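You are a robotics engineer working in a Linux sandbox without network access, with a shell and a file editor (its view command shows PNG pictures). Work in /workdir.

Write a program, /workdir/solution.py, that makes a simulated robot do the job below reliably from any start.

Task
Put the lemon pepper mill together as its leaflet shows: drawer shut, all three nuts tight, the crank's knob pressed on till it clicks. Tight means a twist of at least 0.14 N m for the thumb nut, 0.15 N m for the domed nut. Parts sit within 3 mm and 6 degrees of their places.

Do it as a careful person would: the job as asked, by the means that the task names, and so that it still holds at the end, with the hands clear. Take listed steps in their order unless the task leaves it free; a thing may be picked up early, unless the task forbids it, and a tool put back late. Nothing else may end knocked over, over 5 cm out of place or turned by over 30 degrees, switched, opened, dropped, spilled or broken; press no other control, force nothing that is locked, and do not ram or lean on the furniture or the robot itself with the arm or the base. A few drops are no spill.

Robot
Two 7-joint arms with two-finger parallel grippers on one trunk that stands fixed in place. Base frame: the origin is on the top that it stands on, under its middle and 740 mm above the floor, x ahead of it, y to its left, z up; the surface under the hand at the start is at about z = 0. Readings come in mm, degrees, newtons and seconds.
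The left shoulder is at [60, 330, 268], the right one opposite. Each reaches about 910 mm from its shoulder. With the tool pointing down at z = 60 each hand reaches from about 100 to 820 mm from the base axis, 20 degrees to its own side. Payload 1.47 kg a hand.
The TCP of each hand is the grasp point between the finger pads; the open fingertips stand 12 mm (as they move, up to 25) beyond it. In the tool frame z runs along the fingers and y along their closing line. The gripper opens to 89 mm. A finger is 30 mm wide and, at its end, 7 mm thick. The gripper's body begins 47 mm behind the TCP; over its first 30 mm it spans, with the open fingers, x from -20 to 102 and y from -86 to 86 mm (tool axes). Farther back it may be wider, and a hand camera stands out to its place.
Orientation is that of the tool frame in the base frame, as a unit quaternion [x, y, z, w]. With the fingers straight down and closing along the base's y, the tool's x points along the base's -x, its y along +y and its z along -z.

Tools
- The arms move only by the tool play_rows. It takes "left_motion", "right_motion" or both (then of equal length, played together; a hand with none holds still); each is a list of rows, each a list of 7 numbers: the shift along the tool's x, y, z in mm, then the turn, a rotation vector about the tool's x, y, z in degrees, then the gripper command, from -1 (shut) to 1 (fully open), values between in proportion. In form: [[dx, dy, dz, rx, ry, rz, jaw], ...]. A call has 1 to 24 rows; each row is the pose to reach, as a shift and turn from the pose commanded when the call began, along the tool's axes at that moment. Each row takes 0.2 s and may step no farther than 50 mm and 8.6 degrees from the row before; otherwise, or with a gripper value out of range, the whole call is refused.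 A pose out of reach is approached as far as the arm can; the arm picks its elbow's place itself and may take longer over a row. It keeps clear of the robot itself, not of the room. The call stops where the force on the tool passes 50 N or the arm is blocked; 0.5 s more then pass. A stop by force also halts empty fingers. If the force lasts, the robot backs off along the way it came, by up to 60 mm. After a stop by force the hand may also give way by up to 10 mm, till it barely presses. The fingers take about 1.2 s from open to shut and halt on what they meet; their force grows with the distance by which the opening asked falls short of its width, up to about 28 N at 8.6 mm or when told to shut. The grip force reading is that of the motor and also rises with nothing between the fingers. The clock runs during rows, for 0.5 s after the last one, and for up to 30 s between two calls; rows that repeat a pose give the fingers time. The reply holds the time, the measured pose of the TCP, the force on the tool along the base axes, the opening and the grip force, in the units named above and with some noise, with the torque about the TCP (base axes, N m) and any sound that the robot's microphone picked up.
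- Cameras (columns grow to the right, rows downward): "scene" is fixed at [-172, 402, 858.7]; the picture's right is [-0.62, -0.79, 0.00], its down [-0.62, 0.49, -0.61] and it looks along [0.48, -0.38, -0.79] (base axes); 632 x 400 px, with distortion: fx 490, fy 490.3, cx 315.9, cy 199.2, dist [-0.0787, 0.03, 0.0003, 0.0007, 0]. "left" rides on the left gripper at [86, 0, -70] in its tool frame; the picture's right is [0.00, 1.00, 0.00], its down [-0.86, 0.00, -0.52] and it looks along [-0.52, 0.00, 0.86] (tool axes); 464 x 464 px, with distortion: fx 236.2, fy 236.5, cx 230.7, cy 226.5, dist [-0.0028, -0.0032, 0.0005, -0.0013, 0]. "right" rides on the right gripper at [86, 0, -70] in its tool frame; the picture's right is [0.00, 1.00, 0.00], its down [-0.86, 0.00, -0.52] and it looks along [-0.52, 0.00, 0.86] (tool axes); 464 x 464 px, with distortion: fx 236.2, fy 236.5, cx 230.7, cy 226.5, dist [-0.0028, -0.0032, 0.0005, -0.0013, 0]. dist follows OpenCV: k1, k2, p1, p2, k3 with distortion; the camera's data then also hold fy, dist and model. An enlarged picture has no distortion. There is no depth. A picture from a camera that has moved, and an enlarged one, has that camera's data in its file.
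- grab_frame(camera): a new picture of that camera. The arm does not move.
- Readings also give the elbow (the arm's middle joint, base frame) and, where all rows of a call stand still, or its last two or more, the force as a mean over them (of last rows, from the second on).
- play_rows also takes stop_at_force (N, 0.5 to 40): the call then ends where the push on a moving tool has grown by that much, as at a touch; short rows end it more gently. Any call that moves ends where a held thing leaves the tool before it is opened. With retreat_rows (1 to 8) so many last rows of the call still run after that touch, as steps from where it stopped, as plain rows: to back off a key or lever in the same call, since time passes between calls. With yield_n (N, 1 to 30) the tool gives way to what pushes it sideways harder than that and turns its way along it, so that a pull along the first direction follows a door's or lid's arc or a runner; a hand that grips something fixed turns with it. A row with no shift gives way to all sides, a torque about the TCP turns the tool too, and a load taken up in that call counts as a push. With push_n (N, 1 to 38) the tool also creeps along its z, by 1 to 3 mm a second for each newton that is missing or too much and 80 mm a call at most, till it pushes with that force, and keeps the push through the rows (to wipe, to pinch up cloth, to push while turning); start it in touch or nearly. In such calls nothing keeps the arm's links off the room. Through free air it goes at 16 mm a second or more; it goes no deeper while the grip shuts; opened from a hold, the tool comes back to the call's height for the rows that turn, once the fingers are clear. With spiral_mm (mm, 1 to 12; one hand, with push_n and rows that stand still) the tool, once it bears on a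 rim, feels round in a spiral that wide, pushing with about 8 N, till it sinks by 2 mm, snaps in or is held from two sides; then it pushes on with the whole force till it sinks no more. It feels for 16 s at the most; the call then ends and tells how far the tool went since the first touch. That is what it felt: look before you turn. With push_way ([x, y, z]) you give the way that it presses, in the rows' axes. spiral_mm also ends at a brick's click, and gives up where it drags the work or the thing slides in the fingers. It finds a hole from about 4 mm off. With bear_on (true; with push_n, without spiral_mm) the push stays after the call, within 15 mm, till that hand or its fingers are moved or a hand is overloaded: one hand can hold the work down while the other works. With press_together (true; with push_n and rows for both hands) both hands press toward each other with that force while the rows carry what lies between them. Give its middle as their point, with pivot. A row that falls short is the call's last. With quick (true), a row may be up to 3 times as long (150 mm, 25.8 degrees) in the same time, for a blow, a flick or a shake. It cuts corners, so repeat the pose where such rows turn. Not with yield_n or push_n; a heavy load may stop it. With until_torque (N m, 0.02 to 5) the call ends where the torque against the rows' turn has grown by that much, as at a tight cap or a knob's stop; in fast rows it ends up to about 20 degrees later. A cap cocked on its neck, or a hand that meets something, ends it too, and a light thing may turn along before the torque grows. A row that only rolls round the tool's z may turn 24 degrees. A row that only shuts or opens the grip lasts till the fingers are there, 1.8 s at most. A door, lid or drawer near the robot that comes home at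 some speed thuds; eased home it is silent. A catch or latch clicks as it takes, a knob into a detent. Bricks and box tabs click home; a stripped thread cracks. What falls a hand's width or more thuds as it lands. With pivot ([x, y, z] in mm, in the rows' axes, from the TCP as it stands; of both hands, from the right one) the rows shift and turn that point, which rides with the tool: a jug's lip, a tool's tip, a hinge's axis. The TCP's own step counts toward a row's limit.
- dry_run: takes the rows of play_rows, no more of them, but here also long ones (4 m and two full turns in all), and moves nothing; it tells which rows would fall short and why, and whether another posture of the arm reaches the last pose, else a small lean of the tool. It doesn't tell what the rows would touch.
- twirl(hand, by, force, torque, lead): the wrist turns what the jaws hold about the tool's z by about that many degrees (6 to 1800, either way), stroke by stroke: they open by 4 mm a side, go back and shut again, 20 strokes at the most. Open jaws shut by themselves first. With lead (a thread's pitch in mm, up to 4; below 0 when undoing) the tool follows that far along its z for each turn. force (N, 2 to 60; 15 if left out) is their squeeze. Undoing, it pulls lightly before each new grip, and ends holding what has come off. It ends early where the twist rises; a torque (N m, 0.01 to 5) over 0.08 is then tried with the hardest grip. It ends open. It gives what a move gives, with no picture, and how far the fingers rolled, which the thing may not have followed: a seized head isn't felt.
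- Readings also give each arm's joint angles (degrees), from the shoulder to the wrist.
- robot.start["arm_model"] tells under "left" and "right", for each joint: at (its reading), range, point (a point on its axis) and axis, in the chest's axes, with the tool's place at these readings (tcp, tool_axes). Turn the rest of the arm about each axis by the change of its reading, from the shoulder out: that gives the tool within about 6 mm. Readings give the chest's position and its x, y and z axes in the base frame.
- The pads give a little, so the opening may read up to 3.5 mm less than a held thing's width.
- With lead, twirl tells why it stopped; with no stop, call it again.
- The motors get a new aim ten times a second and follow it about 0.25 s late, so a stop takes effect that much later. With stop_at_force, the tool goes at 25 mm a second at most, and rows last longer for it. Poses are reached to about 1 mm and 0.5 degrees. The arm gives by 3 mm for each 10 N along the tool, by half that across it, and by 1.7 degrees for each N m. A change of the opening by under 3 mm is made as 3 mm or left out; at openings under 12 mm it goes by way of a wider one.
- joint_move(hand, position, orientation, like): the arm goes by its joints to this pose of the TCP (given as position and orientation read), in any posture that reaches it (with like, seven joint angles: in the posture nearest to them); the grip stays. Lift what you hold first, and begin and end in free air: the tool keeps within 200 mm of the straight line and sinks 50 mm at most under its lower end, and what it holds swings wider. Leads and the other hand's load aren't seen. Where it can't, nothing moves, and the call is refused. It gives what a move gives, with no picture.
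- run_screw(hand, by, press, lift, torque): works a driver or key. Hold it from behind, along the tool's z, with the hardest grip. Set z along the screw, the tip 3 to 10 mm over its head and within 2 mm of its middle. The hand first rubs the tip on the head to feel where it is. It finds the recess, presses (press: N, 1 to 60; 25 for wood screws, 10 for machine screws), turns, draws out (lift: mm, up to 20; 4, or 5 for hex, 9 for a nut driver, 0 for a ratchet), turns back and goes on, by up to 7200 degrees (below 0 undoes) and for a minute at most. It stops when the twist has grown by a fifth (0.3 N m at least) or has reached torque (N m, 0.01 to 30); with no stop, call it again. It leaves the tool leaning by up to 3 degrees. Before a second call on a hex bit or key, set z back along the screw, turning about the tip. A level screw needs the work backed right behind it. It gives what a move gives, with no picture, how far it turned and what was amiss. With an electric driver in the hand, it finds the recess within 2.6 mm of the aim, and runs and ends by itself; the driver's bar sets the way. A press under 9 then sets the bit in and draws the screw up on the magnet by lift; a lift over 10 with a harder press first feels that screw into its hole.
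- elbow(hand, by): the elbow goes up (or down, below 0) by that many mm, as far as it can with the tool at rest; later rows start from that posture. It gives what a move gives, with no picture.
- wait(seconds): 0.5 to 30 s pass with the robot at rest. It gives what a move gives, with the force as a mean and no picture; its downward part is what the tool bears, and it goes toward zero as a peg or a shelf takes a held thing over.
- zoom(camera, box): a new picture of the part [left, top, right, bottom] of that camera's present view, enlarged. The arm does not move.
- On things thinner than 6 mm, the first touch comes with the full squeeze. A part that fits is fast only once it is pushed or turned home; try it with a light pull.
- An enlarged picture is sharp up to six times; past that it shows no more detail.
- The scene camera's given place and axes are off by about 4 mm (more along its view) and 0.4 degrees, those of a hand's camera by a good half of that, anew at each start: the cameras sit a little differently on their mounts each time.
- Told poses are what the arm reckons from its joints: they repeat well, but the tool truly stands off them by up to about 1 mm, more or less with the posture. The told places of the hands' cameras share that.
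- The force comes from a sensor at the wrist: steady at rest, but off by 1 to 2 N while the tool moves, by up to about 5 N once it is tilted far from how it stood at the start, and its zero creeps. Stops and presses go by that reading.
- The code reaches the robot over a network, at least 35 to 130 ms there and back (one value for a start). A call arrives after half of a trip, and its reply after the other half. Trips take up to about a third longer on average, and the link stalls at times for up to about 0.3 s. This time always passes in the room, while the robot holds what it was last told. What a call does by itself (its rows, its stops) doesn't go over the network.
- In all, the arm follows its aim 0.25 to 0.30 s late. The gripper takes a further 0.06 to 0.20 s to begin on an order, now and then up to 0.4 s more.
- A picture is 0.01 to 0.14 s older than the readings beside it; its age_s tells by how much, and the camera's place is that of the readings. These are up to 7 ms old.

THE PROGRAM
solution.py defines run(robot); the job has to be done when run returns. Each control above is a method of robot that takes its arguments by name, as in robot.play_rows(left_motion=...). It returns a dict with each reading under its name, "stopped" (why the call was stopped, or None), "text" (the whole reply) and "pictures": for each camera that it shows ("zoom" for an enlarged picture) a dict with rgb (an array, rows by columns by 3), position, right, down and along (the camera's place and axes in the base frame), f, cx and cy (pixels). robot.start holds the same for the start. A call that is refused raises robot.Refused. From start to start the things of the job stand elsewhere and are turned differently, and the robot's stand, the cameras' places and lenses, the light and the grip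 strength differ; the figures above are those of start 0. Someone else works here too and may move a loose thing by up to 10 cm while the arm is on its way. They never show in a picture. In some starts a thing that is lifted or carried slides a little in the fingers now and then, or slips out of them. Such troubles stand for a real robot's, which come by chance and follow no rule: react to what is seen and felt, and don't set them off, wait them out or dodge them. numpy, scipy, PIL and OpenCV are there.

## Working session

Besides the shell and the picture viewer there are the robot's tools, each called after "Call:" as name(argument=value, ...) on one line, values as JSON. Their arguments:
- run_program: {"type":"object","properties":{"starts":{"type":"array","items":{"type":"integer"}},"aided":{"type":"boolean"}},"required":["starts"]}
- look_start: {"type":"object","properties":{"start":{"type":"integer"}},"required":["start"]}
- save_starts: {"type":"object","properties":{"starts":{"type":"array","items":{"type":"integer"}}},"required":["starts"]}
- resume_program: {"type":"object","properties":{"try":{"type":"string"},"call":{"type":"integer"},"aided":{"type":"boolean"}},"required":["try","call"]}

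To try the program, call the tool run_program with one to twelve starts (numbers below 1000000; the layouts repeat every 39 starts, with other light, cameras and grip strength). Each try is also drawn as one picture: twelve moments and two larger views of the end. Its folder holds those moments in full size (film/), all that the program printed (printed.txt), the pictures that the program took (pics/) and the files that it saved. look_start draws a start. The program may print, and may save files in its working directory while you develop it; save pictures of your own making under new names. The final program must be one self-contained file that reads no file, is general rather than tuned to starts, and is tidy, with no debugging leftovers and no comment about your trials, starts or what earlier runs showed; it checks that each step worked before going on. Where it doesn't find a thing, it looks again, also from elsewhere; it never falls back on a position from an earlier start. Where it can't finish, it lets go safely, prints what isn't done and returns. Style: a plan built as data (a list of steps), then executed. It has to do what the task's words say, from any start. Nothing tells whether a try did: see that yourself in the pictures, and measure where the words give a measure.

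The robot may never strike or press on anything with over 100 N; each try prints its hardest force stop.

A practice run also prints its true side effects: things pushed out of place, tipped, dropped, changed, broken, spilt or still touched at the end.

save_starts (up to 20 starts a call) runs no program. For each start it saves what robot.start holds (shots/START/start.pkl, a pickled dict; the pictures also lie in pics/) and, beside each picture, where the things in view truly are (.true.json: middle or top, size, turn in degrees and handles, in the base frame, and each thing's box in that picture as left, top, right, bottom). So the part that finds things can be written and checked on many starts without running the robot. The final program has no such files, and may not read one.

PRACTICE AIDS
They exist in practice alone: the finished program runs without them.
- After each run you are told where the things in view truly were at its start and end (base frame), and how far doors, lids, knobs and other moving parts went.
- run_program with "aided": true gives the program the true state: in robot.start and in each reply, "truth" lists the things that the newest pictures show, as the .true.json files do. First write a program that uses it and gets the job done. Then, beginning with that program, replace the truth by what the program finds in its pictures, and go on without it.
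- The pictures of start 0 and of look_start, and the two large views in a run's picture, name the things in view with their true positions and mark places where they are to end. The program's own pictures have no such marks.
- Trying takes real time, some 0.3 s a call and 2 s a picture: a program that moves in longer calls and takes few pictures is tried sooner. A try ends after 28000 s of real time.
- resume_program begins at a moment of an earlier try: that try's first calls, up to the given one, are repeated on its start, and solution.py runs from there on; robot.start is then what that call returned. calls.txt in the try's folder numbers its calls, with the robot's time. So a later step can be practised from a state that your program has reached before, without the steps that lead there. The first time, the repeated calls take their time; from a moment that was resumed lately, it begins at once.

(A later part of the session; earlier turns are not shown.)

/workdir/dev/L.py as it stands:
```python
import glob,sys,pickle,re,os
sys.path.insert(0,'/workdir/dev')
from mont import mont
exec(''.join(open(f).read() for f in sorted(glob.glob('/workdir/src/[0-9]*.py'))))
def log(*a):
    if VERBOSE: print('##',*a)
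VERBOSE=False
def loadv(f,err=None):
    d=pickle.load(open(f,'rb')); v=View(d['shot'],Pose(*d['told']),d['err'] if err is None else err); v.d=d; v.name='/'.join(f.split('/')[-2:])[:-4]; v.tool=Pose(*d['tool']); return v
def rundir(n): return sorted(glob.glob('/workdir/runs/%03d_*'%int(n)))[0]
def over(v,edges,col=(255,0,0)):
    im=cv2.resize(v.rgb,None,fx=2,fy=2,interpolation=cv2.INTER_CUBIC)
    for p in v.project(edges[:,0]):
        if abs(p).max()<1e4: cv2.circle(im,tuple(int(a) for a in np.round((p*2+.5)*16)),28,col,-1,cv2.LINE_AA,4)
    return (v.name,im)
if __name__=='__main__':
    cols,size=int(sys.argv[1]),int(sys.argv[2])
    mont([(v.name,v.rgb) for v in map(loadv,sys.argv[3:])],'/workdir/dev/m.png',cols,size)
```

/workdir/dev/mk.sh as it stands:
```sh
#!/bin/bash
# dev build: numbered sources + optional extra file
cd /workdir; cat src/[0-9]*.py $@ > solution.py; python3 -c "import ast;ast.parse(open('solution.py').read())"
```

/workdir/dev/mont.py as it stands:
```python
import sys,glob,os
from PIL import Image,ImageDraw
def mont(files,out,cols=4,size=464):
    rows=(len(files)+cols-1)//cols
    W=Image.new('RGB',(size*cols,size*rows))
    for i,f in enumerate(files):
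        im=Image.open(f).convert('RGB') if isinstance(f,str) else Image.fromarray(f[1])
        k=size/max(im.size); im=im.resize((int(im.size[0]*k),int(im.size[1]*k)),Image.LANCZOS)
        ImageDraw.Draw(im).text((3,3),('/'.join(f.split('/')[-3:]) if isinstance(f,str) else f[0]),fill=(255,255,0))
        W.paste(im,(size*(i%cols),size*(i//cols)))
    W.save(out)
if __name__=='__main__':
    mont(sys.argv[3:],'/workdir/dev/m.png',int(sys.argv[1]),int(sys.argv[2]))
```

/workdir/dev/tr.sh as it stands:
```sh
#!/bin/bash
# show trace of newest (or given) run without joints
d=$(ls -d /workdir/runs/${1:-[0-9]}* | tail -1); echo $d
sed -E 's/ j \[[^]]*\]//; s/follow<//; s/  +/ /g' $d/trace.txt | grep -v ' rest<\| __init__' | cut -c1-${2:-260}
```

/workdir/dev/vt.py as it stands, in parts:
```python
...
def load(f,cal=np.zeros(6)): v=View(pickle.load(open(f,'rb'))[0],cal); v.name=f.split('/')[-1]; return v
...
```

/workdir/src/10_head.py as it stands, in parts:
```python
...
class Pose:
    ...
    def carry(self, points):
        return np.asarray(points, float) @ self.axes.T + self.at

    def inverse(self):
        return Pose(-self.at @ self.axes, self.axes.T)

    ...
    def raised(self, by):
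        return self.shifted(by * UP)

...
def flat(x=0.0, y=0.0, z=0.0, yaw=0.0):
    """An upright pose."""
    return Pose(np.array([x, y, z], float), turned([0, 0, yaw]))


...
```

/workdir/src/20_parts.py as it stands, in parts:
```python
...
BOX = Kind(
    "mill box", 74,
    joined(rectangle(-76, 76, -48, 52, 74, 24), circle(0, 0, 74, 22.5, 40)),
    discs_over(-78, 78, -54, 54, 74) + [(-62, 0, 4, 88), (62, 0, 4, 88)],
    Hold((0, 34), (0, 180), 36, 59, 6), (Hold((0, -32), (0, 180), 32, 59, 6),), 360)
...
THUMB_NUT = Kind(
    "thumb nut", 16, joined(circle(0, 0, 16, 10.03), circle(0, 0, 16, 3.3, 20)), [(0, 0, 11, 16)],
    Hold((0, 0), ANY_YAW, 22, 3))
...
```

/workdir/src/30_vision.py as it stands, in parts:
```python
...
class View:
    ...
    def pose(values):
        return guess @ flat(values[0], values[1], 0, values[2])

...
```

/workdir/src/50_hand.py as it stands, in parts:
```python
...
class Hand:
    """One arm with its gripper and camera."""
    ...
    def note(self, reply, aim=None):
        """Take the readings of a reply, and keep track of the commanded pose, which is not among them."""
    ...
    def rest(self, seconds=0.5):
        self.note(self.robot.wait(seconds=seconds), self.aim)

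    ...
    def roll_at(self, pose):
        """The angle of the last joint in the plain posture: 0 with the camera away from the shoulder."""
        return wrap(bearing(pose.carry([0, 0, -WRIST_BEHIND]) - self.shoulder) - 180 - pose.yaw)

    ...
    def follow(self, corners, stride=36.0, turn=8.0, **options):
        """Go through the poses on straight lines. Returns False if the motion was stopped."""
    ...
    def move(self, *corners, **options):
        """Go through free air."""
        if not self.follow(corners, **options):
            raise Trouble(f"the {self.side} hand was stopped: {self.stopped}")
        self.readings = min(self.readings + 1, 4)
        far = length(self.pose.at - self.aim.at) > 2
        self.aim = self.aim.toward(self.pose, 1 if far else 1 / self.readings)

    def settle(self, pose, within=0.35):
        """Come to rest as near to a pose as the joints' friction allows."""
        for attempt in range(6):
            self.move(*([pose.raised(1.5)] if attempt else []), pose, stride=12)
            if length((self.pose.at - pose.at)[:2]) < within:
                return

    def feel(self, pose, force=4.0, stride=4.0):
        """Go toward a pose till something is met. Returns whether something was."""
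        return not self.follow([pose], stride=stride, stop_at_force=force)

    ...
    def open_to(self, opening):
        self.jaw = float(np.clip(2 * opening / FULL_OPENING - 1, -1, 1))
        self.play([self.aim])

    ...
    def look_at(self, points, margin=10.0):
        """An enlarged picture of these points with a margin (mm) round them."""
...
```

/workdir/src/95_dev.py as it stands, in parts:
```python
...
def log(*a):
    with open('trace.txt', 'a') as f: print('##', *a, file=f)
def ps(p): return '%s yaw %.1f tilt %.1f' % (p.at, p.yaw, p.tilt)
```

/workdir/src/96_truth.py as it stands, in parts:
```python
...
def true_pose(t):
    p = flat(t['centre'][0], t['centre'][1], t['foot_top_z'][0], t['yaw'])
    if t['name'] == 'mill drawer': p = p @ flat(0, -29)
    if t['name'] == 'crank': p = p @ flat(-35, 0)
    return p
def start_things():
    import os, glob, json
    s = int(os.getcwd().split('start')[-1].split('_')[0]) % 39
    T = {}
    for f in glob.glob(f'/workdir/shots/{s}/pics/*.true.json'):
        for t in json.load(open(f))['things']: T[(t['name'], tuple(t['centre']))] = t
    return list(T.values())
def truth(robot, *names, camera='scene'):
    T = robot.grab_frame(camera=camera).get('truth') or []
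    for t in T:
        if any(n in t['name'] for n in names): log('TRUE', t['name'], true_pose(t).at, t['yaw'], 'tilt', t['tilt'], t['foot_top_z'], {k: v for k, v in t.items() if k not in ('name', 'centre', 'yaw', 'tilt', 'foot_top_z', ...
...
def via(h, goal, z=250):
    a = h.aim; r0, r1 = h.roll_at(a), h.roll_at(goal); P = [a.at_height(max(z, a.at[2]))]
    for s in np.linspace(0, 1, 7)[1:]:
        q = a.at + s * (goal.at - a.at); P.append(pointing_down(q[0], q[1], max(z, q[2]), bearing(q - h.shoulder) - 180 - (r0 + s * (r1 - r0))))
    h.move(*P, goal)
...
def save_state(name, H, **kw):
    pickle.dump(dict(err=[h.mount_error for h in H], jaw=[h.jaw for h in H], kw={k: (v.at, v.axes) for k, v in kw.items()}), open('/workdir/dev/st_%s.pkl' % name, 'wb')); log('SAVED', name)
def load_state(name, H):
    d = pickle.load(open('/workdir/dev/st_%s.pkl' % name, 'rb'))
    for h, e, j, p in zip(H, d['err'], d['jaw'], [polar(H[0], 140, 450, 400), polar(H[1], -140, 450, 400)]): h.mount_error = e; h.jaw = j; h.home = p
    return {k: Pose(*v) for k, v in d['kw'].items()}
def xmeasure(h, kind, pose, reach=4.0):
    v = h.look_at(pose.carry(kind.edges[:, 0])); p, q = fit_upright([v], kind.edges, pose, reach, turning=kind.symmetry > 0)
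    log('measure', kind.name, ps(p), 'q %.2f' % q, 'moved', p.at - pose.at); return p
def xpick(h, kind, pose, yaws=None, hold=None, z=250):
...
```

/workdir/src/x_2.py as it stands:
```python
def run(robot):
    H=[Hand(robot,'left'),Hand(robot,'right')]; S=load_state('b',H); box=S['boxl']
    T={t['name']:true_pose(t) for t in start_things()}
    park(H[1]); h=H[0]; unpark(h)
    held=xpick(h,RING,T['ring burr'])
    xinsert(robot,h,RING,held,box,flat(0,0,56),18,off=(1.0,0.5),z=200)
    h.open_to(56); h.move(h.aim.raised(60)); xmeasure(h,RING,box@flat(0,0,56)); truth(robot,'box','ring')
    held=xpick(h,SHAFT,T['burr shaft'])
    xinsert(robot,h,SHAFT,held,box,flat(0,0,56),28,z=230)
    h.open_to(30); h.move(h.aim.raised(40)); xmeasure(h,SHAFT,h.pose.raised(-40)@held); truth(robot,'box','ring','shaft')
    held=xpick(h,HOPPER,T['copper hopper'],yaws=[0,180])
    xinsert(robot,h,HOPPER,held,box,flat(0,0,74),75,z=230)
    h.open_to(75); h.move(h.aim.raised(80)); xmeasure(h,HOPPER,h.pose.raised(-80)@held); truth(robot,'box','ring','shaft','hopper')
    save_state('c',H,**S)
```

Call:
resume_program(try="016_start37", call=91, aided=true)

```text
start 37: the program crashed; ended at 178 s after 8 calls; force stops 0; side effects: none; picture: runs/017_start37/film.png
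truly, at the start (base frame, mm): mill box middle [289.0, 43.0, 44.0], turned -92.0 degrees; mill drawer middle [85.0, 182.0, 20.0], turned 53.0 degrees; ring burr middle [371.0, 348.0, 14.0], turned -160.0 degrees; burr shaft middle [289.0, 277.0, 46.0], turned 37.0 degrees; copper hopper middle [378.0, 224.0, 18.0], turned 83.0 degrees; setting collar middle [151.0, -14.0, 7.0], turned 61.0 degrees; crank middle [145.0, -102.0, 12.0], turned -15.0 degrees; thumb nut middle [253.0, -143.0, 8.0], turned 49.0 degrees; thumb nut middle [245.0, -75.0, 8.0], turned 145.0 degrees; domed nut middle [375.0, -27.0, 10.0], turned 98.0 degrees; crank knob middle [421.0, -78.0, 17.0], turned -57.0 degrees; leaflet middle [565.0, 43.0, 133.0], turned -90.0 degrees; juice glass middle [300.0, -360.0, 31.0], turned -90.0 degrees
truly, at the end (base frame, mm): mill box middle [289.0, 43.0, 44.0], turned -92.0 degrees; mill drawer middle [271.0, 43.0, 28.0], turned -92.0 degrees; ring burr middle [371.0, 348.0, 14.0], turned -160.0 degrees; burr shaft middle [289.0, 277.0, 46.0], turned 37.0 degrees; copper hopper middle [378.0, 224.0, 18.0], turned 83.0 degrees; setting collar middle [151.0, -14.0, 7.0], turned 61.0 degrees; crank middle [145.0, -102.0, 12.0], turned -15.0 degrees; thumb nut middle [253.0, -143.0, 8.0], turned 49.0 degrees; thumb nut middle [245.0, -75.0, 8.0], turned 145.0 degrees; domed nut middle [375.0, -27.0, 10.0], turned 98.0 degrees; crank knob middle [421.0, -78.0, 17.0], turned -57.0 degrees; leaflet middle [565.0, 43.0, 133.0], turned -90.0 degrees
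Traceback (most recent call last):
  File "solution.py", line 611, in run
    held=xpick(h,RING,T['ring burr'])
  File "solution.py", line 580, in xpick
    pose = xmeasure(h, kind, pose)
  File "solution.py", line 572, in xmeasure
    v = h.look_at(pose.carry(kind.edges[:, 0])); p, q = fit_upright([v], kind.edges, pose, reach, turning=kind.symmetry > 0)
  File "solution.py", line 491, in look_at
    lens = self.robot.start["pictures"][self.side]
           ~~~~~~~~~~~~~~~~~~~~~~~~~~~~^^^^^^^^^^^
KeyError: 'left'
```

```bash
cd /workdir && dev/tr.sh "" 400 | grep -v 'calib \[.*yaw.*F\|park\|PIC\|settle\|via' | sed 's/: the force on the tool changed by as much.*//' | tail -n 70
```

```text
/workdir/runs/017_start37
t: 178.5 l open_to<xpick [370.5 348.1 63.9] yaw -175.1 F [ 0. 0.1 -0.1] T [ 0. 0.02 -0.01] w 60.0 
```

```bash
cd /workdir && python3 - <<'EOF'
s=open('/workdir/src/96_truth.py').read()
s=s.replace("def load_state(name, H):\n","def load_state(name, H):\n    H[0].robot.start['pictures'] = pickle.load(open('/workdir/shots/0/start.pkl', 'rb'))['pictures']\n")
open('/workdir/src/96_truth.py','w').write(s)
EOF
dev/mk.sh src/x_2.py
```

```text
(no output)
```

Call:
resume_program(try="016_start37", call=91, aided=true)

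```text
start 37: the program ran to its end; ended at 284 s after 95 calls; force stops 0; side effects: none; picture: runs/018_start37/film.png
truly, at the start (base frame, mm): mill box middle [289.0, 43.0, 44.0], turned -92.0 degrees; mill drawer middle [85.0, 182.0, 20.0], turned 53.0 degrees; ring burr middle [371.0, 348.0, 14.0], turned -160.0 degrees; burr shaft middle [289.0, 277.0, 46.0], turned 37.0 degrees; copper hopper middle [378.0, 224.0, 18.0], turned 83.0 degrees; setting collar middle [151.0, -14.0, 7.0], turned 61.0 degrees; crank middle [145.0, -102.0, 12.0], turned -15.0 degrees; thumb nut middle [253.0, -143.0, 8.0], turned 49.0 degrees; thumb nut middle [245.0, -75.0, 8.0], turned 145.0 degrees; domed nut middle [375.0, -27.0, 10.0], turned 98.0 degrees; crank knob middle [421.0, -78.0, 17.0], turned -57.0 degrees; leaflet middle [565.0, 43.0, 133.0], turned -90.0 degrees; juice glass middle [300.0, -360.0, 31.0], turned -90.0 degrees
truly, at the end (base frame, mm): mill box middle [289.0, 43.0, 44.0], turned -92.0 degrees; mill drawer middle [271.0, 43.0, 28.0], turned -92.0 degrees; ring burr middle [289.0, 42.0, 70.0], turned 148.0 degrees; burr shaft middle [290.0, 42.0, 102.0], turned -5.0 degrees; copper hopper middle [289.0, 42.0, 92.0], turned 88.0 degrees; setting collar middle [151.0, -14.0, 7.0], turned 61.0 degrees; crank middle [145.0, -102.0, 12.0], turned -15.0 degrees; thumb nut middle [253.0, -143.0, 8.0], turned 49.0 degrees; thumb nut middle [245.0, -75.0, 8.0], turned 145.0 degrees; domed nut middle [375.0, -27.0, 10.0], turned 98.0 degrees; crank knob middle [421.0, -78.0, 17.0], turned -57.0 degrees; leaflet middle [565.0, 43.0, 133.0], turned -90.0 degrees; juice glass middle [300.0, -360.0, 31.0], turned -90.0 degrees
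```

```bash
cd /workdir && dev/tr.sh "" 400 | grep -v 'calib \[.*yaw.*F\|park\|PIC\|settle\|via' | sed 's/: the force on the tool changed by as much.*//' | tail -n 70
```

```text
/workdir/runs/018_start37
t: 177.5 l open_to<xpick [370.8 347.6 63.1] yaw -175.1 F [-0.2 0.4 -0.3] T [-0.05 0. 0. ] w 60.0 
## measure ring burr [370.88 348.32 0. ] yaw -160.0 tilt 0.0 q 1.00 moved [-0.12 0.32 0. ]
t: 179.6 l move<xpick [370.4 348.7 64. ] yaw -175.1 F [ 0. 0.1 -0.3] T [-0.02 0.01 0. ] w 60.0 
t: 181.4 l feel<xpick [371.2 348.1 43.4] yaw -175.1 F [0. 0.3 0.1] T [-0.02 0.01 -0.01] w 60.0 
## met False
t: 185.2 l open_to<xpick [370.8 348.3 42.6] yaw -175.1 F [-0.1 -0.1 0.3] T [0.01 0. 0. ] w 43.7 
## measure ring burr [370.86 348.43 0. ] yaw -160.0 tilt 0.0 q 0.81 moved [-0.02 0.11 0. ]
## measure ring burr [288.5 42.63 113.7 ] yaw 147.8 tilt 0.2 q 0.71 moved [-0.09 0.53 -0. ]
## in hand [-0.15 0.12 42.9 ] yaw -15.1 tilt 179.6 was [ 0.14 0.14 42.6 ] yaw -15.1 tilt 179.6
## measure mill box [290.88 42.81 0. ] yaw -92.3 tilt 0.0 q 0.49 moved [ 1.47 -0.04 0. ]
t: 194.0 l move<xinsert [288.2 42.5 124.3] yaw 132.7 F [-0.6 0.5 -0.4] T [-0.05 -0.07 -0.01] w 43.7 
## [ 1.06 0.72 21.1 ] yaw 0.1 tilt 0.1
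t: 197.6 l feel<xinsert [288.1 42.8 113.1] yaw 132.7 F [-0.2 0. -0.5] T [ 0.02 -0.03 0. ] w 43.7 
## mouth False [ 1.03 0.58 14.5 ] yaw 0.1 tilt 0.1
t: 200.2 l feel<xinsert [288.3 42.9 98.6] yaw 132.7 F [-0.2 0.1 0.4] T [-0.03 -0.05 0. ] w 43.7 stopped in row 9 (left hand)
## seat True [0.92 0.39 0. ] yaw 0.1 tilt 0.1
t: 201.6 l open_to [288.3 42.9 98.6] yaw 132.7 F [-0.1 0.5 -0.1] T [-0.05 -0.01 0. ] w 55.9 
t: 202.8 l move [288.3 43.4 158.5] yaw 132.7 F [-0.2 0. -0.2] T [ 0.01 -0.02 0. ] w 55.9 
## measure ring burr [288.71 42.98 56. ] yaw -92.3 tilt 0.0 q 0.99 moved [-0.71 0.13 0. ]
## TRUE mill box [289. 43. 0.] -92.0 tilt 0 [0.0, 88.0] {}
## TRUE ring burr [289. 43. 56.] 148.0 tilt 0 [56.0, 84.0] {}
t: 209.7 l open_to<xpick [289.7 277.2 128.9] yaw 126.8 F [-0.2 0.2 0. ] T [-0.01 -0.01 -0.01] w 23.9 
## measure burr shaft [288.65 277.45 0. ] yaw 37.2 tilt 0.0 q 0.62 moved [-0.35 0.45 0. ]
t: 211.7 l move<xpick [289.6 277.3 129. ] yaw 127.3 F [-0.1 0.1 0. ] T [0. 0.01 0. ] w 23.9 
t: 213.9 l feel<xpick [288.7 276.8 97.9] yaw 127.2 F [ 0. -0.1 0.4] T [0.03 0. 0. ] w 23.9 
## met False
t: 221.3 l open_to<xpick [288.5 277.3 96.6] yaw 127.2 F [0.4 0.1 0.2] T [-0.01 -0.01 0. ] w 8.1 
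## measure burr shaft [288.22 277.77 0. ] yaw 40.3 tilt 0.0 q 0.56 moved [-0.42 0.32 0. ]
## measure burr shaft [288.92 43.19 123.6 ] yaw -1.2 tilt 0.1 q 0.56 moved [-0.11 0.24 -0. ]
## in hand [-0.78 0.4 96.8 ] yaw 86.0 tilt 179.7 was [-0.54 0.37 96.6 ] yaw 86.9 tilt 179.7
## measure mill box [289.39 42.51 0. ] yaw -92.3 tilt 0.0 q 0.79 moved [-0.03 -0.35 0. ]
t: 229.7 l move<xinsert [288.9 42. 188.7] yaw 84.7 F [-0.2 0.8 -1.7] T [-0.11 -0.01 -0.01] w 8.1 
## [-0.45 -0.11 30.2 ] yaw 0.1 tilt 0.1
t: 236.4 l feel<xinsert [289. 42.4 177.4] yaw 84.7 F [ 0. 0. -1.3] T [0.01 0. 0. ] w 8.1 
## mouth False [-0.46 0.09 24.8 ] yaw 0.1 tilt 0.1
t: 240.1 l feel<xinsert [289.6 41.8 152.4] yaw 84.7 F [-0.2 0.3 0.1] T [-0.02 -0.03 0. ] w 8.1 stopped in row 14 (left hand)
## seat True [ 0.44 -0.48 -0.2 ] yaw 0.1 tilt 0.1
t: 241.4 l open_to [289.6 41.8 152.4] yaw 84.7 F [-0.3 -0.1 0. ] T [ 0.03 -0.03 0.01] w 29.7 
t: 242.4 l move [289. 42.3 193.2] yaw 84.7 F [-0.2 -0.2 0.3] T [ 0.03 -0.03 0. ] w 29.7 
## measure burr shaft [289.31 41.53 56.6 ] yaw -5.7 tilt 0.1 q 0.67 moved [ 0.22 -1.19 0. ]
## TRUE mill box [289. 43. 0.] -92.0 tilt 0 [0.0, 88.0] {}
## TRUE ring burr [289. 42. 56.] 148.0 tilt 0 [56.0, 84.0] {}
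## TRUE burr shaft [290. 42. 56.] -5.0 tilt 0 [56.0, 149.0] {}
t: 248.8 l open_to<xpick [378.9 223.9 69.2] yaw 82.8 F [-0.2 0.1 0.2] T [-0.01 -0.01 0. ] w 74.8 
## measure hopper [378.05 224.73 0. ] yaw 82.7 tilt 0.0 q 0.88 moved [0.05 0.73 0. ]
t: 251.0 l move<xpick [378.5 224.8 69.1] yaw 82.5 F [-0.2 -0.1 0. ] T [ 0.03 -0.01 0. ] w 74.8 
t: 253.1 l feel<xpick [378.6 224.6 43.8] yaw 82.3 F [-0.2 0. 0.2] T [ 0.02 -0.02 0. ] w 74.8 
## met False
t: 261.0 l open_to<xpick [378.4 224.5 42.1] yaw 82.5 F [-0.4 0. 0.8] T [-0.05 0.06 -0.02] w 58.9 
## measure hopper [378.44 224.7 0. ] yaw 82.6 tilt 0.0 q 0.81 moved [ 0.39 -0.03 0. ]
## measure hopper [289.22 43.43 188.9 ] yaw 86.8 tilt 0.0 q 0.77 moved [0.1 0.03 0. ]
## in hand [-0.19 0.04 42.1 ] yaw 0.5 tilt 179.9 was [-0.2 -0.01 42.1 ] yaw -0.1 tilt 180.0
## measure mill box [289.38 41.76 0. ] yaw -92.3 tilt 0.0 q 0.53 moved [-0.03 -1.09 0. ]
t: 268.8 l move<xinsert [289.7 42.6 199.3] yaw 87.6 F [-0.2 0.1 -1.2] T [ 0. -0.01 0. ] w 58.9 
## [-0.14 -0.21 77.6 ] yaw -0.0 tilt 0.0
t: 271.5 l feel<xinsert [289.5 42.6 188.6] yaw 87.7 F [-0.1 0. -1.3] T [ 0.01 0. -0.01] w 58.9 
## mouth False [-0.05 -0.11 72.5 ] yaw 0.2 tilt 0.0
t: 276.9 l feel<xinsert [289.3 43. 140.7] yaw 87.7 F [-0.2 0.1 -1.4] T [ 0. -0.01 0. ] w 58.9 
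t: 280.6 l feel<xinsert [289. 42.7 115.9] yaw 87.6 F [-0.2 0. 0.2] T [ 0.01 -0.04 0. ] w 58.9 stopped in row 14 (left hand)
## seat True [ 0.03 0.4 -0.2 ] yaw -0.0 tilt 0.0
t: 281.8 l open_to [289. 42.7 115.9] yaw 87.6 F [-0.2 0. -0.2] T [ 0. -0.02 0. ] w 75.7 
t: 283.0 l move [288.6 42.8 196.3] yaw 87.6 F [-0.2 0.1 0.1] T [-0.01 -0.02 -0.01] w 75.7 
## measure hopper [289.1 42.33 74.2 ] yaw 87.8 tilt 0.1 q 0.86 moved [ 0.42 -0.61 0. ]
## TRUE mill box [289. 43. 0.] -92.0 tilt 0 [0.0, 88.0] {}
## TRUE ring burr [289. 42. 56.] 148.0 tilt 0 [56.0, 84.0] {}
## TRUE burr shaft [290. 42. 56.] -5.0 tilt 0 [56.0, 149.0] {}
## TRUE copper hopper [289. 42. 74.] 88.0 tilt 0 [74.0, 110.0] {}
## SAVED c
```

```bash
cd /workdir && python3 dev/L.py 5 380 runs/018_start37/v*.pkl; tail -1 runs/018_start37/calls.txt
```

```text
186 284.3 s grab_frame
```

View /workdir/dev/m.png

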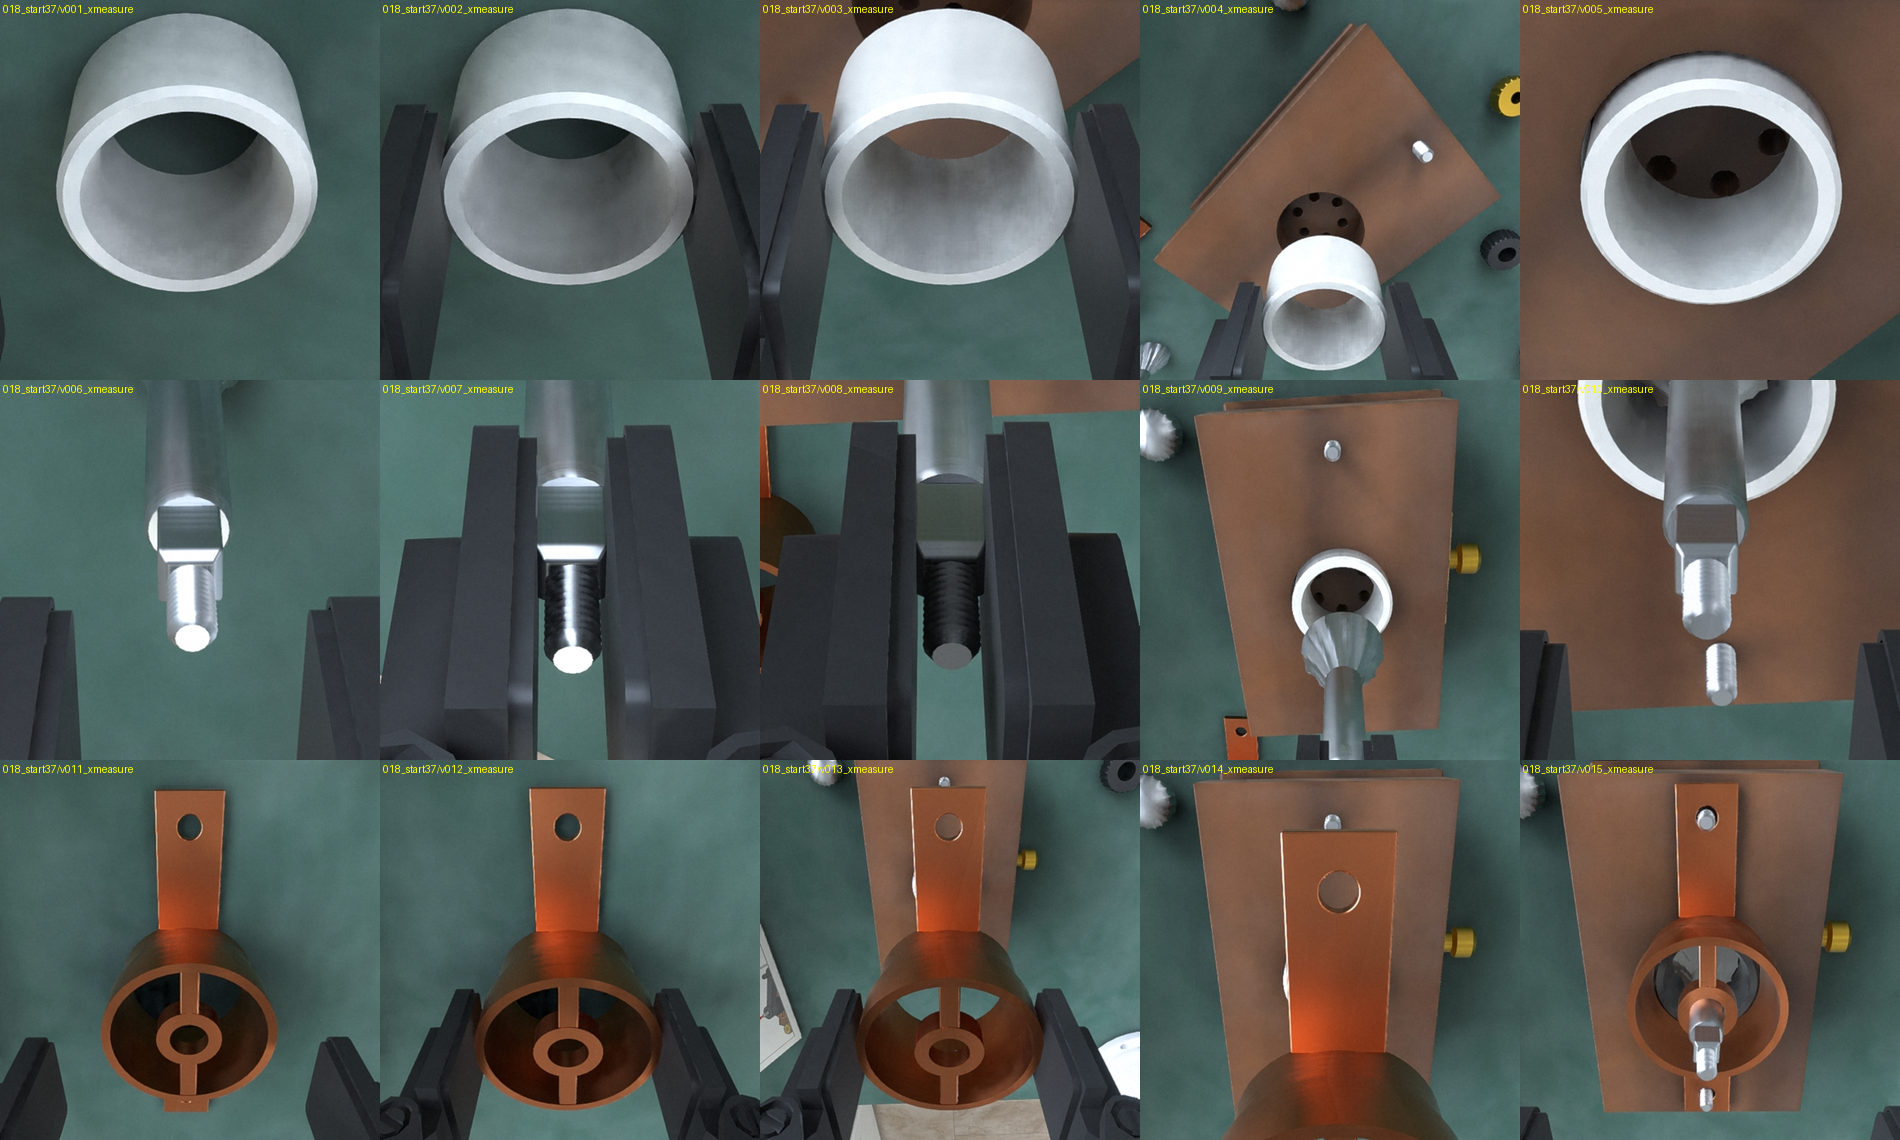

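```bash
cd /workdir && cat > src/x_3.py <<'EOF'
def run(robot):
    H=[Hand(robot,'left'),Hand(robot,'right')]; S=load_state('c',H); box=S['box']
    N=[true_pose(t) for t in start_things() if t['name']=='thumb nut']
    h=H[0]; box=S['boxl']
    for nut,x,off in zip(N,(62,-62),(0,1.5)):
        held=xpick(h,THUMB_NUT,nut,z=200)
        place=flat(x,0,78)
        k=min(range(0,360,15),key=lambda a:abs(h.roll_at(box@place@flat(0,0,0,a)@held.inverse()))); place=place@flat(0,0,0,k)
        def tool(dz): return box@place@flat(off,0,dz)@held.inverse()
        def where(): return ps((box@place).inverse()@h.pose@held)
        via(h,tool(40),200); xmeasure(h,THUMB_NUT,h.pose@held,2)
        h.settle(tool(13)); h.look_at(box.carry([[x,0,78],[x,0,110]]))
        log('met',h.feel(tool(2),3,.6),where()); truth(robot,'box','thumb')
        for i in range(4):
            r=robot.twirl(hand=h.side,by=360 if i==0 else 1800,force=15,torque=0.2,lead=1.0); h.note(r); log(where()); truth(robot,'box','thumb')
            h.look_at(box.carry([[x,0,78],[x,0,110]]))
            if 'tight' in r['text'] or r['stopped']: break
        h.jaw=2*h.opening/89-1
        h.move(h.aim.raised(60)); xmeasure(h,BOX,box)
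    save_state('d',H,**S)
EOF
dev/mk.sh src/x_3.py
```

```text
(no output)
```

Call:
resume_program(try="018_start37", call=186, aided=true)

```text
start 37: the program crashed; ended at 455 s after 39 calls; force stops 0; side effects: none; picture: runs/019_start37/film.png
truly, at the start (base frame, mm): mill box middle [289.0, 43.0, 44.0], turned -92.0 degrees; mill drawer middle [85.0, 182.0, 20.0], turned 53.0 degrees; ring burr middle [371.0, 348.0, 14.0], turned -160.0 degrees; burr shaft middle [289.0, 277.0, 46.0], turned 37.0 degrees; copper hopper middle [378.0, 224.0, 18.0], turned 83.0 degrees; setting collar middle [151.0, -14.0, 7.0], turned 61.0 degrees; crank middle [145.0, -102.0, 12.0], turned -15.0 degrees; thumb nut middle [253.0, -143.0, 8.0], turned 49.0 degrees; thumb nut middle [245.0, -75.0, 8.0], turned 145.0 degrees; domed nut middle [375.0, -27.0, 10.0], turned 98.0 degrees; crank knob middle [421.0, -78.0, 17.0], turned -57.0 degrees; leaflet middle [565.0, 43.0, 133.0], turned -90.0 degrees; juice glass middle [300.0, -360.0, 31.0], turned -90.0 degrees
truly, at the end (base frame, mm): mill box middle [277.0, 62.0, 44.0], turned -95.0 degrees; mill drawer middle [259.0, 64.0, 28.0], turned -95.0 degrees; ring burr middle [277.0, 63.0, 70.0], turned 146.0 degrees; burr shaft middle [277.0, 63.0, 102.0], turned -2.0 degrees; copper hopper middle [277.0, 63.0, 92.0], turned 85.0 degrees; setting collar middle [151.0, -14.0, 7.0], turned 61.0 degrees; crank middle [145.0, -102.0, 12.0], turned -15.0 degrees; thumb nut middle [272.0, 0.0, 88.0], turned 71.0 degrees; thumb nut middle [245.0, -75.0, 8.0], turned 145.0 degrees; crank knob middle [421.0, -78.0, 17.0], turned -57.0 degrees; leaflet middle [565.0, 43.0, 133.0], turned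 -90.0 degrees; juice glass middle [300.0, -360.0, 31.0], turned -90.0 degrees; large cone middle [210.0, -410.0, 28.0], turned -90.0 degrees
Traceback (most recent call last):
  File "solution.py", line 626, in run
    h.move(h.aim.raised(60)); xmeasure(h,BOX,box)
    ~~~~~~^^^^^^^^^^^^^^^^^^
  File "solution.py", line 451, in move
    raise Trouble(f"the {self.side} hand was stopped: {self.stopped}")
<run_path>.Trouble: the left hand was stopped: stopped in row 2 (left hand): the held thing left the tool; the commanded pose is now the measured one
```

```bash
cd /workdir && dev/tr.sh "" 700 | grep -v 'calib \[.*yaw.*F\|park\|PIC\|settle\|via' | sed 's/: the force on the tool changed by as much.*//' | tail -n 70
```

```text
/workdir/runs/019_start37
t: 288.8 l open_to<xpick [ 252.6 -142.5 52.9] yaw 109.0 F [-0.4 0. -0.2] T [ 0. -0.04 0. ] w 38.4 
## measure thumb nut [ 253.17 -142.96 0. ] yaw 49.0 tilt 0.0 q 1.00 moved [0.17 0.04 0. ]
t: 290.8 l move<xpick [ 252.6 -142.5 52.9] yaw 109.0 F [-0.3 0. -0.2] T [ 0.01 -0.03 -0.01] w 38.4 
t: 292.6 l feel<xpick [ 253.6 -143.1 29.7] yaw 109.0 F [-0.2 -0.1 -0.1] T [ 0.02 -0.02 -0.01] w 38.4 
## met False
t: 300.0 l open_to<xpick [ 252.8 -142.9 28.2] yaw 109.0 F [-0.1 0. 0.3] T [ 0.01 -0.01 0. ] w 21.2 
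## measure thumb nut [ 252.77 -143.07 0. ] yaw 49.0 tilt 0.0 q 1.00 moved [-0.41 -0.11 0. ]
## measure thumb nut [286.36 -18.62 118.1 ] yaw 57.5 tilt 0.2 q 1.00 moved [-0.32 0.17 0. ]
t: 311.0 l rest [287.2 -18.8 119.6] yaw 117.5 F [-0.1 0.2 -0.2] T [-0.02 -0.02 0. ] w 21.2 
t: 314.3 l feel [286.9 -18.6 112.3] yaw 118.0 F [-1. 0.4 -1.3] T [ 0.01 -0.04 0.02] w 20.5 stopped in row 13 (left hand)
## met True [0.18 0.11 6.1 ] yaw 0.4 tilt 0.2
## TRUE mill box [289. 42. 0.] -92.0 tilt 0 [0.0, 88.0] {}
## TRUE thumb nut [287. -19. 84.] 52.0 tilt 0 [84.0, 100.0] {}
## TRUE thumb nut [245. -75. 0.] 145.0 tilt 0 [0.0, 16.0] {}
t: 342.6 l [286.8 -19. 111. ] yaw 117.6 F [-0.1 0. -0.2] T [ 0.02 -0.02 0. ] w 31.5 fingers rolled: 360.0 | strokes: 4
## [ 0.01 -0.01 4.8 ] yaw -0.1 tilt 0.3
## TRUE mill box [289. 42. 0.] -92.0 tilt 0 [0.0, 88.0] {}
## TRUE thumb nut [287. -20. 83.] 51.0 tilt 0 [83.0, 99.0] {}
## TRUE thumb nut [245. -75. 0.] 145.0 tilt 0 [0.0, 16.0] {}
t: 343.8 l rest [286.8 -19. 111. ] yaw 117.6 F [-0.1 0.2 -0.2] T [-0.03 -0.01 0. ] w 31.5 
t: 406.9 l [286.9 -19.6 106.8] yaw -32.2 F [-0.2 0.1 -0.1] T [-0.01 -0.02 0. ] w 31.5 fingers rolled: 1050.0 | strokes: 7
## [-0.18 0.34 0.61] yaw -149.8 tilt 1.0
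## TRUE mill box [289. 42. 0.] -92.0 tilt 0 [0.0, 88.0] {}
## TRUE thumb nut [287. -20. 80.] 80.0 tilt 0 [80.0, 96.0] {}
## TRUE thumb nut [245. -75. 0.] 145.0 tilt 0 [0.0, 16.0] {}
t: 408.1 l rest [286.9 -19.6 106.8] yaw -32.2 F [-0.1 0.3 0.1] T [-0.03 0. 0. ] w 31.5 
t: 453.1 l [286.4 -22.2 113.1] yaw 124.1 F [-0.1 -0.2 -0.1] T [-0.03 -0.06 0.01] w 0.0 fingers rolled: 25.0 | strokes: 1 | stopped: the grip shut on nothing
## [-3.06 -1.35 6.9 ] yaw 6.4 tilt 0.1
## TRUE mill box [278. 62. 0.] -94.0 tilt 0 [0.0, 88.0] {}
## TRUE thumb nut [273. 0. 80.] 71.0 tilt 0 [80.0, 96.0] {}
## TRUE thumb nut [245. -75. 0.] 145.0 tilt 0 [0.0, 16.0] {}
t: 454.3 l rest [286.4 -22.2 113.1] yaw 124.1 F [ 0. -0.5 0. ] T [ 0. -0.06 0.01] w 0.0 
t: 455.4 l move [286. -21.8 165.9] yaw 124.1 F [-0.4 0.2 -0.4] T [ 0. -0.06 0. ] w 0.0 stopped in row 2 (left hand): the held thing left the tool; the commanded pose is now the measured one
```

```bash
cd /workdir && grep -n -B2 twirl runs/019_start37/calls.txt | head; cat > src/x_4.py <<'EOF'
def run(robot):
    H=[Hand(robot,'left'),Hand(robot,'right')]; S=load_state('c',H); box=S['box']
    N=[true_pose(t) for t in start_things() if t['name']=='thumb nut']
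    h=H[0]; box=S['boxl']
    for nut,x,off in zip(N,(62,-62),(0,1.5)):
        held=xpick(h,THUMB_NUT,nut,z=200)
        place=flat(x,0,78)
        k=min(range(0,360,15),key=lambda a:abs(h.roll_at(box@place@flat(0,0,0,a)@held.inverse()))); place=place@flat(0,0,0,k)
        def tool(dz): return box@place@flat(off,0,dz)@held.inverse()
        def where(): return ps((box@place).inverse()@h.pose@held)
        via(h,tool(40),200); xmeasure(h,THUMB_NUT,h.pose@held,2)
        h.settle(tool(13)); h.look_at(box.carry([[x,0,78],[x,0,110]]))
        log('met',h.feel(tool(2),3,.6),where()); truth(robot,'box','thumb')
        if x>0:
          for i in range(5):
            r=robot.twirl(hand=h.side,by=720,force=15,torque=0.2,lead=1.0); h.note(r); log(where()); truth(robot,'box','thumb')
            h.look_at(box.carry([[x,0,78],[x,0,110]]))
            if 'tight' in r['text'] or r['stopped']: break
          h.jaw=2*h.opening/89-1
        else:
          h.open_to(30); off=0; c=tool(6); h.settle(c); z=0
          h.move(c@flat(0,0,0,-120),turn=23)
          for i in range(12):
            h.open_to(0)
            ok=h.follow([c@flat(0,0,z+.66,120)],turn=20,until_torque=0.07); log(where()); truth(robot,'box','thumb')
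            if not ok: break
            z+=.66; h.open_to(30); h.move(c@flat(0,0,z,-120),turn=23)
          h.rest(); log(h.torque)
          for i in range(10):
            h.follow([h.aim@flat(0,0,0,3)],turn=1.5); h.rest(); log(h.pose.yaw,h.torque); truth(robot,'box','thumb')
            if abs(h.torque[2])>.25: break
          h.open_to(30)
        h.move(h.aim.raised(60)); xmeasure(h,BOX,box)
    save_state('d',H,**S)
EOF
dev/mk.sh src/x_4.py
```

```text
211-211 314.3 s play_rows
212-212 314.3 s grab_frame
213:213 342.6 s twirl
--
215-215 343.8 s wait
216-216 343.9 s zoom
217:217 406.9 s twirl
--
219-219 408.1 s wait
220-220 408.1 s zoom
```

Call:
resume_program(try="018_start37", call=186, aided=true)

```text
start 37: the program crashed; ended at 468 s after 55 calls; force stops 0; side effects: pm hopper is still touched; pm nut1 is still touched; picture: runs/020_start37/film.png
truly, at the start (base frame, mm): mill box middle [289.0, 43.0, 44.0], turned -92.0 degrees; mill drawer middle [85.0, 182.0, 20.0], turned 53.0 degrees; ring burr middle [371.0, 348.0, 14.0], turned -160.0 degrees; burr shaft middle [289.0, 277.0, 46.0], turned 37.0 degrees; copper hopper middle [378.0, 224.0, 18.0], turned 83.0 degrees; setting collar middle [151.0, -14.0, 7.0], turned 61.0 degrees; crank middle [145.0, -102.0, 12.0], turned -15.0 degrees; thumb nut middle [253.0, -143.0, 8.0], turned 49.0 degrees; thumb nut middle [245.0, -75.0, 8.0], turned 145.0 degrees; domed nut middle [375.0, -27.0, 10.0], turned 98.0 degrees; crank knob middle [421.0, -78.0, 17.0], turned -57.0 degrees; leaflet middle [565.0, 43.0, 133.0], turned -90.0 degrees; juice glass middle [300.0, -360.0, 31.0], turned -90.0 degrees
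truly, at the end (base frame, mm): mill box middle [294.0, 64.0, 44.0], turned -87.0 degrees; mill drawer middle [276.0, 63.0, 28.0], turned -87.0 degrees; ring burr middle [293.0, 64.0, 70.0], turned 152.0 degrees; burr shaft middle [293.0, 64.0, 102.0], turned -4.0 degrees; copper hopper middle [294.0, 63.0, 92.0], turned 93.0 degrees; setting collar middle [151.0, -14.0, 7.0], turned 61.0 degrees; crank middle [145.0, -102.0, 12.0], turned -15.0 degrees; thumb nut middle [296.0, 2.0, 89.0], turned -100.0 degrees; thumb nut middle [291.0, 105.0, 115.0], turned 162.0 degrees; domed nut middle [375.0, -27.0, 10.0], turned 98.0 degrees; crank knob middle [421.0, -78.0, 17.0], turned -57.0 degrees; leaflet middle [565.0, 43.0, 133.0], turned -90.0 degrees
Traceback (most recent call last):
  File "solution.py", line 619, in run
    h.settle(tool(13)); h.look_at(box.carry([[x,0,78],[x,0,110]]))
    ~~~~~~~~^^^^^^^^^^
  File "solution.py", line 459, in settle
    self.move(*([pose.raised(1.5)] if attempt else []), pose, stride=12)
    ~~~~~~~~~^^^^^^^^^^^^^^^^^^^^^^^^^^^^^^^^^^^^^^^^^^^^^^^^^^^^^^^^^^^
  File "solution.py", line 450, in move
    if not self.follow(corners, **options):
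           ~~~~~~~~~~~^^^^^^^^^^^^^^^^^^^^
  File "solution.py", line 445, in follow
    raise Trouble(f"the {self.side} arm fell short of its pose")
<run_path>.Trouble: the left arm fell short of its pose
```

```bash
cd /workdir && dev/tr.sh "" 700 | grep -v 'calib \[.*yaw.*F\|park\|PIC\|settle\|via\|xpick\|245. -75' | sed 's/: the force on the tool changed by as much.*//' | tail -n 130
```

```text
/workdir/runs/020_start37
## measure thumb nut [ 253.15 -142.9 0. ] yaw 49.0 tilt 0.0 q 1.00 moved [0.15 0.1 0. ]
## met False
## measure thumb nut [ 252.9 -142.93 0. ] yaw 49.0 tilt 0.0 q 1.00 moved [-0.25 -0.03 0. ]
## measure thumb nut [286.85 -19.2 118.6 ] yaw 57.5 tilt 0.2 q 1.00 moved [0.03 0.41 0. ]
t: 305.8 l rest [287. -18.9 119.2] yaw 117.5 F [-0.4 0.1 -0.6] T [ 0. -0.04 0. ] w 21.2 
t: 309.0 l feel [286.4 -18.6 112. ] yaw 117.6 F [-1.4 0.3 -0.9] T [ 0. -0.05 0.02] w 20.7 stopped in row 12 (left hand)
## met True [-0.01 0.58 6.1 ] yaw -0.1 tilt 0.1
## TRUE mill box [289. 43. 0.] -92.0 tilt 0 [0.0, 88.0] {}
## TRUE thumb nut [287. -19. 84.] 55.0 tilt 0 [84.0, 100.0] {}
t: 359.2 l [286.8 -19.4 108.9] yaw 117.2 F [-0.1 0.1 -0.1] T [-0.01 -0.01 -0.01] w 31.5 fingers rolled: 720.0 | strokes: 6
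## [-0.59 -0.07 3. ] yaw -0.4 tilt 0.4
## TRUE mill box [289. 43. 0.] -92.0 tilt 0 [0.0, 88.0] {}
## TRUE thumb nut [287. -19. 82.] 50.0 tilt 0 [82.0, 98.0] {}
t: 360.3 l rest [286.8 -19.4 108.9] yaw 117.2 F [-0.3 0.2 -0.1] T [-0.03 -0.04 0. ] w 31.5 
t: 431.6 l [280.3 -9.1 121.3] yaw -32.9 F [-0.5 -0.7 1.5] T [ 0.04 -0.07 -0.01] w 89.2 fingers rolled: 511.0 | strokes: 5
## [ 5. 11.48 15.4 ] yaw -150.5 tilt 0.7
## TRUE mill box [294. 64. 0.] -87.0 tilt 0 [0.0, 88.0] {}
## TRUE thumb nut [296. 2. 81.] -100.0 tilt 0 [81.0, 97.0] {}
t: 432.8 l rest [280.3 -9. 121.3] yaw -33.0 F [-0.3 -0.7 1.6] T [ 0.03 -0.09 -0.02] w 89.2 
t: 436.2 l [280.5 -6.4 126.6] yaw -32.8 F [-0.2 0.2 0. ] T [-0.04 -0.02 0. ] w 0.0 fingers rolled: 0.0 | strokes: 0 | stopped: the jaws are shut, and hold nothing
## [ 7.83 13. 20.72] yaw -150.4 tilt 1.5
## TRUE mill box [294. 64. 0.] -87.0 tilt 0 [0.0, 88.0] {}
## TRUE thumb nut [296. 2. 81.] -100.0 tilt 0 [81.0, 97.0] {}
t: 437.4 l rest [280.5 -6.4 126.6] yaw -32.8 F [-0.2 0.3 -0.2] T [-0.04 -0.03 0. ] w 0.0 
t: 438.5 l move [280.3 -6.7 187.4] yaw -32.8 F [-0.2 0.4 -0.1] T [-0.06 -0.01 0. ] w 0.0 
## measure mill box [291.07 42.61 0. ] yaw -90.8 tilt 0.0 q 0.26 moved [ 1.66 -0.25 0. ]
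## measure thumb nut [244.54 -75.02 0. ] yaw 145.0 tilt 0.0 q 1.00 moved [-0.46 -0.02 0. ]
## met False
## measure thumb nut [244.13 -75.09 0. ] yaw 145.0 tilt 0.0 q 1.00 moved [-0.42 -0.06 0. ]
## measure thumb nut [290.26 106.1 117.8 ] yaw 162.8 tilt 0.1 q 0.98 moved [-0.2 -0.21 0. ]
```

```bash
cd /workdir && ls runs/020_start37/film; grep 'rolled' runs/020_start37/trace.txt runs/019_start37/trace.txt | cut -c1-250; python3 dev/L.py 4 400 runs/020_start37/v00[4-7]*.pkl
```

```text
00_284s.png
01_284s.png
02_302s.png
03_309s.png
04_359s.png
05_359s.png
06_359s.png
07_432s.png
08_432s.png
09_436s.png
10_459s.png
11_468s.png
runs/020_start37/trace.txt:t: 359.2 l  [286.8 -19.4 108.9] yaw 117.2 F [-0.1  0.1 -0.1] T [-0.01 -0.01 -0.01] w 31.5 j [ 32   1  25 138   0  42  -6] fingers rolled: 720.0 | strokes: 6
runs/020_start37/trace.txt:t: 431.6 l  [280.3  -9.1 121.3] yaw -32.9 F [-0.5 -0.7  1.5] T [ 0.04 -0.07 -0.01] w 89.2 j [  28   -3   28  139    2   44 -158] fingers rolled: 511.0 | strokes: 5
runs/020_start37/trace.txt:t: 436.2 l  [280.5  -6.4 126.6] yaw -32.8 F [-0.2  0.2  0. ] T [-0.04 -0.02  0.  ] w 0.0 j [  28   -4   28  138    2   46 -157] fingers rolled: 0.0 | strokes: 0 | stopped: the jaws are shut, and hold nothing
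runs/019_start37/trace.txt:t: 342.6 l  [286.8 -19.  111. ] yaw 117.6 F [-0.1  0.  -0.2] T [ 0.02 -0.02  0.  ] w 31.5 j [ 35   0  22 138   0  42  -5] fingers rolled: 360.0 | strokes: 4
runs/019_start37/trace.txt:t: 406.9 l  [286.9 -19.6 106.8] yaw -32.2 F [-0.2  0.1 -0.1] T [-0.01 -0.02  0.  ] w 31.5 j [  28    1   29  137   -1   42 -154] fingers rolled: 1050.0 | strokes: 7
runs/019_start37/trace.txt:t: 453.1 l  [286.4 -22.2 113.1] yaw 124.1 F [-0.1 -0.2 -0.1] T [-0.03 -0.06  0.01] w 0.0 j [ 29   1  29 137   0  43   1] fingers rolled: 25.0 | strokes: 1 | stopped: the grip shut on nothing
```

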